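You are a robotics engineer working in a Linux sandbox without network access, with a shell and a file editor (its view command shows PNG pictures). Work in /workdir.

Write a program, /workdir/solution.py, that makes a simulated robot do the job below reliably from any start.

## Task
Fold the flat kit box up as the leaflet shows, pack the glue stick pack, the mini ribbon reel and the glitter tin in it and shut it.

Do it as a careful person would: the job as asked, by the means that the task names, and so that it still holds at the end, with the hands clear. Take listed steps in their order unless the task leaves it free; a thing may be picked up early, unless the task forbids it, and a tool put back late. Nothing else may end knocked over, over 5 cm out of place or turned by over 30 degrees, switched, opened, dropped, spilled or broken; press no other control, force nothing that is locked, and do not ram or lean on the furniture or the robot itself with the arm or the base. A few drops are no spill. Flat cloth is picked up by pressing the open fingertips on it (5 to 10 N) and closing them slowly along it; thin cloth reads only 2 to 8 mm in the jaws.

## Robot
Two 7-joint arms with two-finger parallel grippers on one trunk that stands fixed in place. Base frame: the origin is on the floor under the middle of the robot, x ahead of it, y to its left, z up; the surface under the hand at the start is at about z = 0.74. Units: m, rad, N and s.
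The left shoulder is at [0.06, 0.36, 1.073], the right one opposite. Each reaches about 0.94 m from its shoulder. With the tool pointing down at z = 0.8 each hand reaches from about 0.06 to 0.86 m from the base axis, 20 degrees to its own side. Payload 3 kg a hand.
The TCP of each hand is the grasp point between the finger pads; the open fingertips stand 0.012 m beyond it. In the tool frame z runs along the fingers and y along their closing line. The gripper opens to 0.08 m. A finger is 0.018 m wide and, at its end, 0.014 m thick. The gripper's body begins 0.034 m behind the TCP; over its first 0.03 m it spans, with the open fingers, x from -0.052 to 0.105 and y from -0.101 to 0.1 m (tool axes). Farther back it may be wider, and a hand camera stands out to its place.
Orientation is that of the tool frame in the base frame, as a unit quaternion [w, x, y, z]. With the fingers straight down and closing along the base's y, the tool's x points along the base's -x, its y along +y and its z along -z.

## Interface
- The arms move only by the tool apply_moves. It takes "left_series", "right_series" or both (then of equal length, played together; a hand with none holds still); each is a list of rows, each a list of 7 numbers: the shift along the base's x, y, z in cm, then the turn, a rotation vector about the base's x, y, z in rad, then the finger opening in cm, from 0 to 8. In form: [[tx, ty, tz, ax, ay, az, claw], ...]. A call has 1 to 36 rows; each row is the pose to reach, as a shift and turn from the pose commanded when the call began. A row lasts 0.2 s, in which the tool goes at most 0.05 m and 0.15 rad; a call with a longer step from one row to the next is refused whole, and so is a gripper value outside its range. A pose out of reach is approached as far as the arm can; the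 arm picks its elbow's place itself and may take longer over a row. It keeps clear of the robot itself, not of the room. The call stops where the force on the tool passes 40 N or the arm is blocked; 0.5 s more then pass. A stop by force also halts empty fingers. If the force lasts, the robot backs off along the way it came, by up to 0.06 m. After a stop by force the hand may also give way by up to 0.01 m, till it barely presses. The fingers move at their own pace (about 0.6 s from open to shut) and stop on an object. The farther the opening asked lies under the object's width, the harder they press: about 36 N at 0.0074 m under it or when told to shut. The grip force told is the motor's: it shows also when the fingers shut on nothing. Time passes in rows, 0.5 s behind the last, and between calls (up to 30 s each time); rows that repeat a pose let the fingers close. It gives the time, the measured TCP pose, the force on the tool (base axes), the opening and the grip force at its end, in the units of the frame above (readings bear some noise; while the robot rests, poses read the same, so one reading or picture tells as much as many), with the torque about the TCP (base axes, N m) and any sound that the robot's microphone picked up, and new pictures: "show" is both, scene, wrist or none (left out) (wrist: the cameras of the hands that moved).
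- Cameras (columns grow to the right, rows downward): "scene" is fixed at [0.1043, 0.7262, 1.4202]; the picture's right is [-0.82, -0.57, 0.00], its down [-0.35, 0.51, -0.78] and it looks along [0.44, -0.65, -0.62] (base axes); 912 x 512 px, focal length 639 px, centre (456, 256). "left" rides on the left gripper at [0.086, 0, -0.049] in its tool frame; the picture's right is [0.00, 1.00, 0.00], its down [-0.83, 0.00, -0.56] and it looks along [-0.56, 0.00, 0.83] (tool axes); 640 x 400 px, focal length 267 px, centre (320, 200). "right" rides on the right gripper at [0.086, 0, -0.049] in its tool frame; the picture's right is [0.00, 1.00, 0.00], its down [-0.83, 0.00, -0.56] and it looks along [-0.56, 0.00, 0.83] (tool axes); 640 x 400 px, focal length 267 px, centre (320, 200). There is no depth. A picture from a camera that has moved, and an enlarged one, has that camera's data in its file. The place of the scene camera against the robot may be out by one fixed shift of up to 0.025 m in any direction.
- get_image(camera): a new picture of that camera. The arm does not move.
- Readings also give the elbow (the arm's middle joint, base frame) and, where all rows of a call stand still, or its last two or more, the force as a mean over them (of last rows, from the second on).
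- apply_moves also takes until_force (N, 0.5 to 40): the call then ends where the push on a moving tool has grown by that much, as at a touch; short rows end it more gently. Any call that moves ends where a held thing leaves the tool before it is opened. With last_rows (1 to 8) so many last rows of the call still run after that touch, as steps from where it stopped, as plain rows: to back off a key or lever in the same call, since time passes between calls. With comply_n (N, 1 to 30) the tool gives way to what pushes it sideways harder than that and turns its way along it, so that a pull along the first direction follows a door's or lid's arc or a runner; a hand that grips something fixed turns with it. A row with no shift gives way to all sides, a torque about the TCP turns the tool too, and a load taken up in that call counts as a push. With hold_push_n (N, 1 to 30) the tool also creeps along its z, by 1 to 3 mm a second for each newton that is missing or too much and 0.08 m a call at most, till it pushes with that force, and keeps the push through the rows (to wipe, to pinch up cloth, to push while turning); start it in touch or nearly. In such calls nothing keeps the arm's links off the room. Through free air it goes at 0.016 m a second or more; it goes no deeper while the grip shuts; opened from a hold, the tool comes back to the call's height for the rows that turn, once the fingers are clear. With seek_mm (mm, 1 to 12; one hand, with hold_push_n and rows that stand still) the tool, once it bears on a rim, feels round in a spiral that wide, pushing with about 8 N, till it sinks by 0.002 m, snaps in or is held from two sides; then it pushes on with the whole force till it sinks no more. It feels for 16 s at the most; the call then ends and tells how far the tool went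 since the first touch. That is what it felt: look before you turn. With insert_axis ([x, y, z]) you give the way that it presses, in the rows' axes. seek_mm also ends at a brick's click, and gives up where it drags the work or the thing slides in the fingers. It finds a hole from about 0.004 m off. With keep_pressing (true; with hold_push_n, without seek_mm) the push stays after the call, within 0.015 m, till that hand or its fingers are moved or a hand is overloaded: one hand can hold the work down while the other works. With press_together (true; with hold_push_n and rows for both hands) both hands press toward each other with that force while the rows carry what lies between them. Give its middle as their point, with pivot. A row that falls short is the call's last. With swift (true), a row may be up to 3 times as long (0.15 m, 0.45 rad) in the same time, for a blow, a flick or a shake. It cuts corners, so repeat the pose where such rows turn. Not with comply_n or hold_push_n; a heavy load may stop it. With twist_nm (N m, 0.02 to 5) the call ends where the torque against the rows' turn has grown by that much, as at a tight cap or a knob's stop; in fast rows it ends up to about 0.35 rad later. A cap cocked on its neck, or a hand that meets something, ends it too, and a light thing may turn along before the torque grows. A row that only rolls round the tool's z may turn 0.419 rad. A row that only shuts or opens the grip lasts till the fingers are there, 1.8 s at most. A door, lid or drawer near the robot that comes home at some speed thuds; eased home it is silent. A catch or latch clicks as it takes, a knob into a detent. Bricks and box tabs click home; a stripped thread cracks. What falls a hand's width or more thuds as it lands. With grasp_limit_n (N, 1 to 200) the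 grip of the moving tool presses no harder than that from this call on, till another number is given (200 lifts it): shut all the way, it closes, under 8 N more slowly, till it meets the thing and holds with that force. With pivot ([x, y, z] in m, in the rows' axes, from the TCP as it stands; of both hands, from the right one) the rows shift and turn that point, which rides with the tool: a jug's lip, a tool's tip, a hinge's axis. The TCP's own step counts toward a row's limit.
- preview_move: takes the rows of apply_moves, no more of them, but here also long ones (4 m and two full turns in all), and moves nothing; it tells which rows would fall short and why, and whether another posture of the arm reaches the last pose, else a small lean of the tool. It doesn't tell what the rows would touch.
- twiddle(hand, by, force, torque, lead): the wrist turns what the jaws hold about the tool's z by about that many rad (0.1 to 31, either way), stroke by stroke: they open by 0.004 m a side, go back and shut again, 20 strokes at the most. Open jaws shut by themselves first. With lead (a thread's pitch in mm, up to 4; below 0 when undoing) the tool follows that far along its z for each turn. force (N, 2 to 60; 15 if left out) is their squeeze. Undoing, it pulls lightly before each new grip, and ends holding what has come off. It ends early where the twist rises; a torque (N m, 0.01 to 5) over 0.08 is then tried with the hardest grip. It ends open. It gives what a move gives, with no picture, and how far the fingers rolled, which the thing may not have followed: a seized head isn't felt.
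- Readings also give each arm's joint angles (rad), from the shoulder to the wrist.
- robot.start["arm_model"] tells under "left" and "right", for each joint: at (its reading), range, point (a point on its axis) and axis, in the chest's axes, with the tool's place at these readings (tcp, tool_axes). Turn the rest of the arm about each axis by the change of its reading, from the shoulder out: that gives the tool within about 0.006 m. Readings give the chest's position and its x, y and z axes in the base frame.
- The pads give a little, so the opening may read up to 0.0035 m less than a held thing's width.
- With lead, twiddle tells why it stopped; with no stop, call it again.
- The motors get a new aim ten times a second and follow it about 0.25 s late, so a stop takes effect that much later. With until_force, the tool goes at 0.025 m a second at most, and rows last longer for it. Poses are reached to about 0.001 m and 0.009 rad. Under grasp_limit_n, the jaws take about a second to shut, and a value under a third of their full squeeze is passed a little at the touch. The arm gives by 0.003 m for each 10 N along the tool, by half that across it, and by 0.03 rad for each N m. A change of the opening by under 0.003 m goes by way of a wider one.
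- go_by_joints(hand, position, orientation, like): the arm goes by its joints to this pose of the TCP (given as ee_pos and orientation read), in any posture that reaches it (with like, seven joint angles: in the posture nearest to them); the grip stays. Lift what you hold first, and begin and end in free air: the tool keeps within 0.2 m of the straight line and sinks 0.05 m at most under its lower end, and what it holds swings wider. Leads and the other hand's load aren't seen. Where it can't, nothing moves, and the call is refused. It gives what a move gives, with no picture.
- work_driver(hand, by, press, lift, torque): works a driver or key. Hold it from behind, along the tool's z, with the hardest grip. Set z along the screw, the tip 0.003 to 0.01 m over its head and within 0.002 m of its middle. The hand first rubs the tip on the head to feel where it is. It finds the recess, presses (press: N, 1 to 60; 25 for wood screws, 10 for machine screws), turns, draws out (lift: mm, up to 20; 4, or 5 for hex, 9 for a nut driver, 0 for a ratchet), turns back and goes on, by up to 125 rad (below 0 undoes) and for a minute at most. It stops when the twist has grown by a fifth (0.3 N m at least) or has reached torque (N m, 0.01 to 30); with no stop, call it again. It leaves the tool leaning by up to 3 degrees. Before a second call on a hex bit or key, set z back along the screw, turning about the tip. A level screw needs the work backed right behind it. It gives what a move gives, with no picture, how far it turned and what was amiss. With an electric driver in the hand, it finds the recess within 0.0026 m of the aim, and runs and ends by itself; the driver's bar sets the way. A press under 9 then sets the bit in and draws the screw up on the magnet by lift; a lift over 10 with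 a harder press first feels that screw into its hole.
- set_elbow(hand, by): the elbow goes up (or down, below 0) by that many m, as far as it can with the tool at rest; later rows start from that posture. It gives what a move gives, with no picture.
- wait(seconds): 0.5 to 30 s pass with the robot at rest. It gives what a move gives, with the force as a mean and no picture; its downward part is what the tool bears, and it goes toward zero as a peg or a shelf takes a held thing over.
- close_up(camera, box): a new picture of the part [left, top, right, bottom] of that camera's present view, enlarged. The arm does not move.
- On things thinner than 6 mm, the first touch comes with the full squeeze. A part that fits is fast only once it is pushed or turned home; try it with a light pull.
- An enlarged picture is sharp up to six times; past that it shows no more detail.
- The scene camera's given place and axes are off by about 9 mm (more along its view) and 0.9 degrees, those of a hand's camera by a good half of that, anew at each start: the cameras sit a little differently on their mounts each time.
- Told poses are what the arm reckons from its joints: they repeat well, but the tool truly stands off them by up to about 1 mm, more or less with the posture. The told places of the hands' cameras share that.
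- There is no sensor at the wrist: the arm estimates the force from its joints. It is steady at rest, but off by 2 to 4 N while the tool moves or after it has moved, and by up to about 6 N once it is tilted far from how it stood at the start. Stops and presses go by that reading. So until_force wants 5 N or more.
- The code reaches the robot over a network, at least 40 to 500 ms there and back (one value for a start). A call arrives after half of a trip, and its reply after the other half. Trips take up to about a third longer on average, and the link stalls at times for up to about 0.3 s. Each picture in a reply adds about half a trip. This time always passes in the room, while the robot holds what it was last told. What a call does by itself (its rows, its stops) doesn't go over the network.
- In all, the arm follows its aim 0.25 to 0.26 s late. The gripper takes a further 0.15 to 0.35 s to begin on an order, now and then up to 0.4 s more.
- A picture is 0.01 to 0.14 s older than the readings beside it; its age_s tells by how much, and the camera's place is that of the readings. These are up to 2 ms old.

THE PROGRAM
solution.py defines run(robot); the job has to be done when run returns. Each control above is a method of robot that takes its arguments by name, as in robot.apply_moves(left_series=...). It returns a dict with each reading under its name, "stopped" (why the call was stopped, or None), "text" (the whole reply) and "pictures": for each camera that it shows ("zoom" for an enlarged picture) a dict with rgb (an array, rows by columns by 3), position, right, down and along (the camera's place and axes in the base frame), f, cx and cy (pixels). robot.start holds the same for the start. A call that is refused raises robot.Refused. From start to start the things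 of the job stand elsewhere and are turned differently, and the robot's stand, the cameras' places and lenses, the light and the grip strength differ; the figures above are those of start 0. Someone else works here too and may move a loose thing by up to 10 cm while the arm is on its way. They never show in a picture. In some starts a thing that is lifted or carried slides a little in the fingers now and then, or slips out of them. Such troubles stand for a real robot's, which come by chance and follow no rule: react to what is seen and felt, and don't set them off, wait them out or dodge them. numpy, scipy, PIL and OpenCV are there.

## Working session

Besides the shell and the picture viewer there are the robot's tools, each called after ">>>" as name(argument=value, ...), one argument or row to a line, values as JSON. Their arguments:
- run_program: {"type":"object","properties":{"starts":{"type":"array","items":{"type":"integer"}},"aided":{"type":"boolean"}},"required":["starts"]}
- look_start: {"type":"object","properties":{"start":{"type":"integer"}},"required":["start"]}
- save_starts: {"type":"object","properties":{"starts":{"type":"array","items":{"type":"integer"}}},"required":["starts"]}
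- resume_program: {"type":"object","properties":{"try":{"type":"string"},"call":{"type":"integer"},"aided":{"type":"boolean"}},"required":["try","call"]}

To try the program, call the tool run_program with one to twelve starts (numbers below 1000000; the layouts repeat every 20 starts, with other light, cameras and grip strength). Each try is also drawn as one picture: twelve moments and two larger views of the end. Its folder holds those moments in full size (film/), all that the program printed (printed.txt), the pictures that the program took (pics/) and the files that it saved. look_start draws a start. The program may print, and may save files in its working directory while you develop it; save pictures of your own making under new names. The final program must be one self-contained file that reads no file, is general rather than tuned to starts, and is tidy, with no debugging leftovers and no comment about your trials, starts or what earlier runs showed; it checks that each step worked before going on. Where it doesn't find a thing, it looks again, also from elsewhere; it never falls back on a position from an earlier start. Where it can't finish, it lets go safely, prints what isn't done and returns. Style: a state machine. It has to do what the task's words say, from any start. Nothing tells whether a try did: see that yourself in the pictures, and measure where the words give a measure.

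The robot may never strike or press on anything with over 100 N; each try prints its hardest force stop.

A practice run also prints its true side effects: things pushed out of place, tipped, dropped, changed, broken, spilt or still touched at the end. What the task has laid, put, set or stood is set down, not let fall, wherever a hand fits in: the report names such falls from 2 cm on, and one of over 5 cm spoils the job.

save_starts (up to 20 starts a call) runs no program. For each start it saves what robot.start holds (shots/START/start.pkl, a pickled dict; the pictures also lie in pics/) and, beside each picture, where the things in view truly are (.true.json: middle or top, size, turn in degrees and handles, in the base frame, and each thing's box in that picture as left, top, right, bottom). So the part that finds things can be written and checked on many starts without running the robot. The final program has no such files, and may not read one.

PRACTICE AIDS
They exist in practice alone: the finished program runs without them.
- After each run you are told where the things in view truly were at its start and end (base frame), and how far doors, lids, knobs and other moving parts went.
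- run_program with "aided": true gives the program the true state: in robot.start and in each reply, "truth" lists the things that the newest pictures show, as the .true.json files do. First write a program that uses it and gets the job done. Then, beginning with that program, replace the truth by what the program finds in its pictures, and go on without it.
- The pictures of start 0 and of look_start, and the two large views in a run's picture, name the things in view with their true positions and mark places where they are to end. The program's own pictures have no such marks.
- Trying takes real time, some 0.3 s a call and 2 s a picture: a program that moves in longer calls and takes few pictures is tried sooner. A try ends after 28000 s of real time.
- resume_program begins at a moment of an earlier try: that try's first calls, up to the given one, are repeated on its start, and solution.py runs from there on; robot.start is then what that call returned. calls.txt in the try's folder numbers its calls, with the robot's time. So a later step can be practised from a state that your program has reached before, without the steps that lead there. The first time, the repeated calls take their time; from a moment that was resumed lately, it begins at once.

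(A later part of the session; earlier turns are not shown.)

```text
truly, parts that move: flat kit box back wall turns from 90 (shut) to 0 (open) degrees: -0 at the start, -1.5 to 90.6 on the way, 87.2 at the end; flat kit box right back ear turns from 90 (shut) to 0 (open) degrees: 0 at the start, -16.6 to 166.8 on the way, 89.3 at the end; flat kit box right side turns from 90 (shut) to 0 (open) degrees: 0 at the start, 0 to 142.6 on the way, 89.2 at the end; flat kit box lid turns from 90 (shut) to 0 (open) degrees: 0 at the start, -1.3 to 93 on the way, 92.9 at the end; flat kit box left back ear turns from 90 (shut) to 0 (open) degrees: 0 at the start, -15.9 to 168 on the way, 89.3 at the end; flat kit box right lid wing turns from 90 (shut) to 0 (open) degrees: 0 at the start, 0 to 171.4 on the way, 88.2 at the end; flat kit box left side turns from 90 (shut) to 0 (open) degrees: 0 at the start, 0 to 142.5 on the way, 89.2 at the end; flat kit box left lid wing turns from 90 (shut) to 0 (open) degrees: 0 at the start, 0 to 171.8 on the way, 88.2 at the end
The box is folded, packed and shut.

start 115: the program ran to its end; ended at 759 s after 369 calls; force stops 0; side effects: none; picture: runs/096_start115/film.png
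truly, at the start (base frame, m): flat kit box middle [0.462, 0.21, 0.741], turned -3.0 degrees; glue stick pack middle [0.524, -0.074, 0.752], turned 123.0 degrees; flat kit box inside top [0.462, 0.212, 0.743], turned -3.0 degrees; mini ribbon reel middle [0.403, -0.165, 0.753], turned 134.0 degrees; glitter tin middle [0.446, -0.089, 0.753], turned 109.0 degrees; order tray middle [0.459, -0.111, 0.746], turned 119.0 degrees; flat kit box inner wall middle [0.454, 0.055, 0.741], turned to -0.0 degrees (shut 90.0, open 0.0); flat kit box right front ear middle [0.565, 0.098, 0.741], turned to -0.0 degrees (shut 90.0, open 0.0); flat kit box back wall middle [0.467, 0.314, 0.741], turned to -0.0 degrees (shut 90.0, open 0.0); flat kit box wall top middle [0.455, 0.08, 0.741], turned to -0.0 degrees (shut 90.0, open 0.0); flat kit box right back ear middle [0.576, 0.308, 0.741], turned to 0.0 degrees (shut 90.0, open 0.0); flat kit box right side middle [0.571, 0.204, 0.741], turned to 0.0 degrees (shut 90.0, open 0.0); flat kit box front wall middle [0.457, 0.106, 0.741], turned to -0.0 degrees (shut 90.0, open 0.0); flat kit box lid middle [0.472, 0.413, 0.741], turned to 0.0 degrees (shut 90.0, open 0.0); flat kit box left back ear middle [0.358, 0.319, 0.741], turned to 0.0 degrees (shut 90.0, open 0.0); flat kit box left side middle [0.353, 0.215, 0.741], turned to 0.0 degrees (shut 90.0, open 0.0)
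truly, at the end (base frame, m): flat kit box middle [0.448, 0.255, 0.741], turned 0.0 degrees; flat kit box inside top [0.448, 0.257, 0.743], turned 0.0 degrees; flat kit box wall top middle [0.447, 0.177, 0.787], turned to 88.3 degrees (shut 90.0, open 0.0); flat kit box front wall middle [0.447, 0.174, 0.764], turned to 89.4 degrees (shut 90.0, open 0.0); flat kit box lid flap middle [0.447, 0.185, 0.768], turned to 85.2 degrees (shut 90.0, open 0.0); flat kit box inner wall middle [0.447, 0.18, 0.765], turned to 92.2 degrees (shut 90.0, open 0.0); flat kit box left front ear middle [0.389, 0.177, 0.764], turned to 89.6 degrees (shut 90.0, open 0.0); flat kit box right front ear middle [0.506, 0.177, 0.764], turned to 89.6 degrees (shut 90.0, open 0.0); flat kit box lid middle [0.448, 0.263, 0.786], turned to 92.9 degrees (shut 90.0, open 0.0); flat kit box left lid wing middle [0.365, 0.26, 0.769], turned to 88.5 degrees (shut 90.0, open 0.0); flat kit box right lid wing middle [0.53, 0.259, 0.769], turned to 89.4 degrees (shut 90.0, open 0.0); flat kit box left side middle [0.361, 0.256, 0.764], turned to 89.2 degrees (shut 90.0, open 0.0); flat kit box right side middle [0.534, 0.255, 0.764], turned to 89.2 degrees (shut 90.0, open 0.0); order tray middle [0.459, -0.111, 0.746], turned 119.0 degrees; flat kit box back wall middle [0.448, 0.338, 0.764], turned to 87.2 degrees (shut 90.0, open 0.0); flat kit box left back ear middle [0.386, 0.334, 0.764], turned to 89.3 degrees (shut 90.0, open 0.0)
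truly, parts that move: flat kit box inner wall turns from 90 (shut) to 0 (open) degrees: -0 at the start, -0 to 109.9 on the way, 92.2 at the end; flat kit box right front ear turns from 90 (shut) to 0 (open) degrees: -0 at the start, -16.5 to 165.7 on the way, 89.6 at the end; flat kit box back wall turns from 90 (shut) to 0 (open) degrees: -0 at the start, -1.6 to 90.6 on the way, 87.2 at the end; flat kit box wall top turns from 90 (shut) to 0 (open) degrees: -0 at the start, -0 to 91 on the way, 88.3 at the end; flat kit box right back ear turns from 90 (shut) to 0 (open) degrees: 0 at the start, -16.4 to 167.5 on the way, 89.3 at the end; flat kit box right side turns from 90 (shut) to 0 (open) degrees: 0 at the start, 0 to 142.6 on the way, 89.2 at the end; flat kit box front wall turns from 90 (shut) to 0 (open) degrees: -0 at the start, -0.1 to 91.6 on the way, 89.4 at the end; flat kit box lid turns from 90 (shut) to 0 (open) degrees: 0 at the start, -1.3 to 92.9 on the way, 92.9 at the end
The box is folded, packed and shut.
```

```bash
cd /workdir; for d in runs/096_start*; do echo "$d: $(cat $d/printed.txt | cut -c1-170 | tr '\n' '|')"; done
```

```text
runs/096_start100: The box is folded, packed and shut.|
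runs/096_start101: far_side: a move was cut short (stopped in row 1 (right hand): the force on the tool passed its limit at 40 N (the readings are from after the stop)); trying again.|The box is folded, packed and shut.|
runs/096_start103: The box is folded, packed and shut.|
runs/096_start104: The box is folded, packed and shut.|
runs/096_start106: The box is folded, packed and shut.|
runs/096_start107: The box is folded, packed and shut.|
runs/096_start108: The box is folded, packed and shut.|
runs/096_start109: The box is folded, packed and shut.|
runs/096_start112: The box is folded, packed and shut.|
runs/096_start113: The box is folded, packed and shut.|
runs/096_start115: The box is folded, packed and shut.|
runs/096_start116: far_side: a move was cut short (stopped in row 17 (left hand): the arm was blocked (arm near the other arm)); trying again.|The box is folded, packed and shut.|
```

```bash
cd /workdir && cmp solution.py /tmp/final_a.py && echo same; wc -l solution.py; ls runs | tail -15; ls runs/096_start100* ; ls runs/096_start100*/pics | tail -40
```

```text
same
1474 solution.py
095_start77
095_start78
095_start79
096_start100
096_start101
096_start103
096_start104
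096_start106
096_start107
096_start108
096_start109
096_start112
096_start113
096_start115
096_start116
calls.txt
film
film.png
pics
printed.txt
solution.py
262_left.json
262_left.png
282_left.json
282_left.png
299_left.json
299_left.png
317_left.json
317_left.png
332_right.json
332_right.png
335_right.json
335_right.png
337_right.json
337_right.png
339_right.json
339_right.png
349_right.json
349_right.png
351_right.json
351_right.png
354_right.json
354_right.png
356_right.json
356_right.png
366_right.json
366_right.png
368_right.json
368_right.png
370_right.json
370_right.png
372_right.json
372_right.png
383_right.json
383_right.png
385_right.json
385_right.png
413_right.json
413_right.png
424_right.json
424_right.png
```

```bash
cd /workdir && cat runs/096_start100/printed.txt | tail -30; grep -n "TOP_VIEW" solution.py; sed -n '375,430p' runs/096_start100/calls.txt | cut -c1-150
```

```text
The box is folded, packed and shut.
739:TOP_VIEW = camera_at((0, -60, 270), -Y, -15)
1314:        view = self.locate(self.right, TOP_VIEW, {"back wall": (0, 60)})
1407:        self.locate(self.right, TOP_VIEW, {"back wall": (0, 60)})
```

```bash
cd /workdir && for d in runs/096_start*; do echo $d $(ls $d/pics/*_right.png | tail -6 | xargs -n1 basename); done
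```

```text
runs/096_start100 370_right.png 372_right.png 383_right.png 385_right.png 413_right.png 424_right.png
runs/096_start101 378_right.png 380_right.png 391_right.png 393_right.png 421_right.png 432_right.png
runs/096_start103 371_right.png 373_right.png 384_right.png 386_right.png 415_right.png 425_right.png
runs/096_start104 407_right.png 409_right.png 421_right.png 423_right.png 451_right.png 462_right.png
runs/096_start106 413_right.png 415_right.png 425_right.png 427_right.png 456_right.png 466_right.png
runs/096_start107 367_right.png 369_right.png 380_right.png 382_right.png 410_right.png 421_right.png
runs/096_start108 372_right.png 374_right.png 385_right.png 387_right.png 415_right.png 426_right.png
runs/096_start109 381_right.png 383_right.png 394_right.png 396_right.png 424_right.png 435_right.png
runs/096_start112 374_right.png 376_right.png 387_right.png 389_right.png 417_right.png 428_right.png
runs/096_start113 380_right.png 382_right.png 393_right.png 395_right.png 423_right.png 434_right.png
runs/096_start115 366_right.png 369_right.png 379_right.png 381_right.png 410_right.png 420_right.png
runs/096_start116 431_right.png 433_right.png 443_right.png 445_right.png 474_right.png 484_right.png
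```

```bash
cd /workdir && sed -n '1290,1474p' solution.py
```

```text
    def wings(self):
        self.locate(self.left, LID_END_VIEW, dict.fromkeys(sorted(self.begun), (0, 116)), LID_LOW)
        self.pinch_front_wall()
        if self.square_up(self.place_for_lid, self.pinch_front_wall):
            return "wings"
        for side, pivot in ((NEAR, 120), (FAR, 88)):
            name = f"{SIDES[side]} wing"
            if self.angles[name] < 78:
                self.begun.add(name)
                self.fold_wing(side, pivot)
                self.angles[name] = 90
                return "wings"
        return "open_lid"

    def open_lid(self):
        self.pinch_front_wall()
        self.raise_lid(LID)
        self.angles.update({"back wall": 36, "lid": 4})
        self.left.fly(LEFT_ASIDE)
        return "pack"

    # ---- packing

    def pack(self):
        view = self.locate(self.right, TOP_VIEW, {"back wall": (0, 60)})
        if self.angles["back wall"] < 24:
            return "open_lid"
        frame = self.rig.frame
        floor = frame.origin + CARD * Z
        inside = {name: view.find(thing, floor, 64) for name, thing in THINGS.items()}
        for name, seen in inside.items():
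            if not seen and name not in self.unpacked:
                inside[name] = self.find(name, [(camera_at((-40, 0, 230), -Y, -22), floor)], 64)
        self.unpacked = [name for name, seen in inside.items() if not seen]
        astray = [name for name, seen in inside.items()
                  if seen and not THINGS[name].lies_well(frame.to_local(seen[0]), seen[1] - frame.yaw)]
        if not astray and not self.unpacked:
            return "crease_lid"
        name = min(astray or self.unpacked, key=lambda name: self.reaches[name] // 2)   # an awkward one can wait
        self.reaches[name] += 1
        self.pick_up(name, inside[name][0] if astray else self.seek(name))
        self.set_down(THINGS[name])
        self.unpacked = [other for other in self.unpacked if other != name]
        return "pack"

    def find(self, name, looks, reach):
        """Looks for a thing from one pose after the other, each with the place to search around."""
        for pose, around in looks:
            seen = self.right.look(pose).find(THINGS[name], around, reach)
            if seen:
                return seen
        return None

    def seek(self, name):
        """Looks over the right half of the table for a thing."""
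        places = [np.array([x, y, TABLE_HEIGHT + CARD])
                  for x, y in ((500, -220), (500, -20), (590, -340), (370, -340), (610, -120), (360, -100))]
        seen = self.find(name, [(self.rig.frame.pose_to_local(camera_at(place + [-30, 0, 340], -X, -22)), place)
                                for place in places], 260)
        if not seen:
            raise Failed(f"the {name} is not to be seen")
        return seen[0]

    def pick_up(self, name, place):
        """Looks at the thing from straight above and once more from just over it, and grips it."""
        arm, thing, frame = self.right, THINGS[name], self.rig.frame
        for aside in ([-15, 0, 230], [25, -60, 230]):
            view = arm.look(camera_at(frame.to_local(place) + aside, -X, -22))
            seen = view.find(thing, place, 130)
            if seen:
                break
        else:
            raise Failed(f"the {name} has gone from its place")
        place, yaw = seen
        choices = [wrap(yaw - 225, 180) + 225] if thing.length else range(150, 316, 15)
        liked = (150, 210, 285)[self.reaches[name] % 3]   # from another side each time, in case of glare
        camera = min(choices, key=lambda angle: view.clutter(place, thing.width, heading(angle + 90))
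                     + abs(angle - liked) / 1500)
        R = tool(heading(camera - frame.yaw))
        seen = arm.look(tip(frame.to_local(place) + 85 * Z, R, 80), ELBOW_OUT).find(thing, place, 20)
        if not seen or np.linalg.norm(seen[0] - place) > 9:
            raise Failed(f"the {name} has been moved")
        grasp = tip(frame.to_local(place) + 5 * Z, R, thing.width + 18)
        arm.follow(grasp.shifted(24 * Z), STAY)
        if arm.follow(grasp, step=5, until_force=8):
            arm.follow(arm.aim.shifted(Z))
        if arm.aim.tip[2] > 17:
            raise Failed(f"the fingers did not get down beside the {name}")
        arm.follow(Pose(w=thing.width - 9), STAY, STAY, STAY)
        if abs(arm.width - thing.width) > 5:
            raise Failed(f"the {name} is not between the fingers")
        arm.job = "thing"

    def set_down(self, thing):
        """Carries the thing low over the table and the front wall, and stands it on the box's floor."""
        arm, (x, y) = self.right, thing.spot
        R, w, over = tool(-Y if thing.length else unit(-X - Y)), arm.aim.w, arm.aim.tip[2] - 8
        way = [arm.aim.shifted(26 * Z)]
        if np.abs(arm.aim.tip[:2]).max() > 85:
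            way += [tip((x, -175, over + 34), R, w), tip((x, -150, over + 61), R, w), tip((x, y, over + 61), R, w)]
        arm.follow(*way, tip((x, y, over + 34), R, w), step=20, carrying=True)
        arm.follow(tip((x, y, over + 3), R, w), step=4, until_force=6, carrying=True)
        if arm.aim.tip[2] > over + 20:
            arm.follow(tip((x, y, over + 34), R, w), *way[::-1], step=20, carrying=True)
            raise Failed("something is in the way in the box")
        arm.follow(arm.aim.shifted(Z).opened(thing.width + 7), STAY, STAY, STAY)
        arm.rise(100)

    # ---- shutting

    def hold_wall_top(self):
        self.right.land(tip((0, -78, 48), tool(-Y, 49), 70, FINGER_EDGE))
        self.right.press(12)
        self.right.job = "wall top"

    def crease_lid(self):
        """Bends the lid's own crease, so that the lid comes to stand steeply over the box."""
        self.locate(self.right, TOP_VIEW, {"back wall": (0, 60)})
        self.hold_wall_top()

        def under_end(back, beyond=0):
            return tip(on_panel(on_lid(back, 0, LID + beyond), Y, max(back, 45), -20, 0), tool(Y, 45), 30, -FINGER_EDGE)

        def on_back(back, lid, clear=0):
            return tip(on_lid(back, lid, LID - 20, 1.5 + clear), tool(Y, 45), 30, -FINGER_EDGE)

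        low = min(28, self.angles["back wall"] - 4)
        self.left.fly(under_end(low, 45))
        self.left.follow(under_end(low), under_end(35), under_end(45), *[on_back(a, 5) for a in range(50, 91, 10)],
                         *[on_back(90, a) for a in (15, 24, 32, 40, 48)], STAY, on_back(90, 40), on_back(75, 32),
                         on_back(60, 28), on_back(45, 24), on_back(30, 20, 10), step=20)
        self.angles.update(LID_OPEN)
        return "shut"

    def shut(self):
        """The left fingers hold the back wall up and the lid down; the right ones tuck the flap in."""
        def behind(back, lid, tilt, r=93, clear=0):
            return tip(on_lid(back, lid, r, 1.5 + clear), tool(-X, 0, Y, tilt), 80, 0, -Y, 13)

        def clamp(slope, clear=0):
            return tip((0, 83.5 + clear, 40), tool(-X, 0, Y, slope + 5), 80, 0, Y)

        def tucker(point):
            return tip(point, tool(-Y, 30), 70, -FINGER_EDGE)

        def on_flap(slope, angle, clear=0):
            return tucker(on_panel(on_lid(90, 90 - slope, LID, 0), Y, 180 - slope + angle, 23, 1.5 + clear))

        if not self.right.job:
            self.hold_wall_top()
        self.left.fly(behind(40, 22, 48, 100, 50))
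        self.left.follow(behind(40, 22, 48), behind(55, 25, 50), behind(70, 30, 50), behind(85, 38, 50), step=20)
        self.left.follow(clamp(42, 1), step=15)
        self.right.follow(self.right.aim.shifted(9 * Z), self.right.aim.shifted([0, -70, 12]))
        self.right.settle()
        self.right.job = None
        self.left.follow(clamp(35), clamp(27), STAY, step=15)
        self.right.follow(tucker((0, -150, 75)), tucker((0, -135, 135)), on_flap(27, 45, 12), step=20)
        tuck = ((25, 65), (23, 85), (20, 100), (17, 108), (17, 108), (14, 109))
        self.rig.follow({self.right: [on_flap(*stage) for stage in tuck],
                         self.left: [clamp(slope) for slope, _ in tuck]}, step=4)
        self.left.follow(clamp(11), clamp(9), STAY, step=3)
        self.right.follow(tucker((0, -90, 66)), tucker((0, -140, 100)), step=10)
        self.left.follow(clamp(6), clamp(3), clamp(1), STAY, step=3)
        self.left.follow(clamp(2, 5), clamp(6, 8))
        self.left.rise(100)
        self.angles.update(LID_SHUT)
        return "inspect"

    def lid_slope(self):
        self.locate(self.right, FRONT_VIEW, {"lid": (10, 96)}, (LID_OPEN, LID_SHUT))
        return 180 - self.angles["back wall"] - self.angles["lid"]

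    def inspect(self):
        """Presses the lid's front edge and the wall before it level, and looks whether the lid stays down."""
        self.left.fly(LEFT_ASIDE)
        if self.lid_slope() > 20:
            return "shut"
        if not self.press_wall_top() or self.lid_slope() > 6:
            raise Failed("the lid stands ajar")
        return "done"


def run(robot):
    Job(robot).run()
```

```bash
cd /workdir && python3 - <<'E'
import glob
from PIL import Image, ImageDraw
ds=sorted(glob.glob('runs/096_start*'))
for name,idx in (('packed',-3),('end',-1)):
    S=Image.new('RGB',(4*480,3*300))
    for i,d in enumerate(ds):
        p=sorted(glob.glob(d+'/pics/*_right.png'))[idx]
        im=Image.open(p).convert('RGB').crop((120,50,520,300)).resize((480,300),Image.LANCZOS)
        ImageDraw.Draw(im).text((4,4),d.split('_')[-1]+' '+p.split('/')[-1],fill=(255,0,0))
        S.paste(im,((i%4)*480,(i//4)*300))
    S.save('/tmp/sheet096_%s.png'%name)
E
```

```text
(no output)
```

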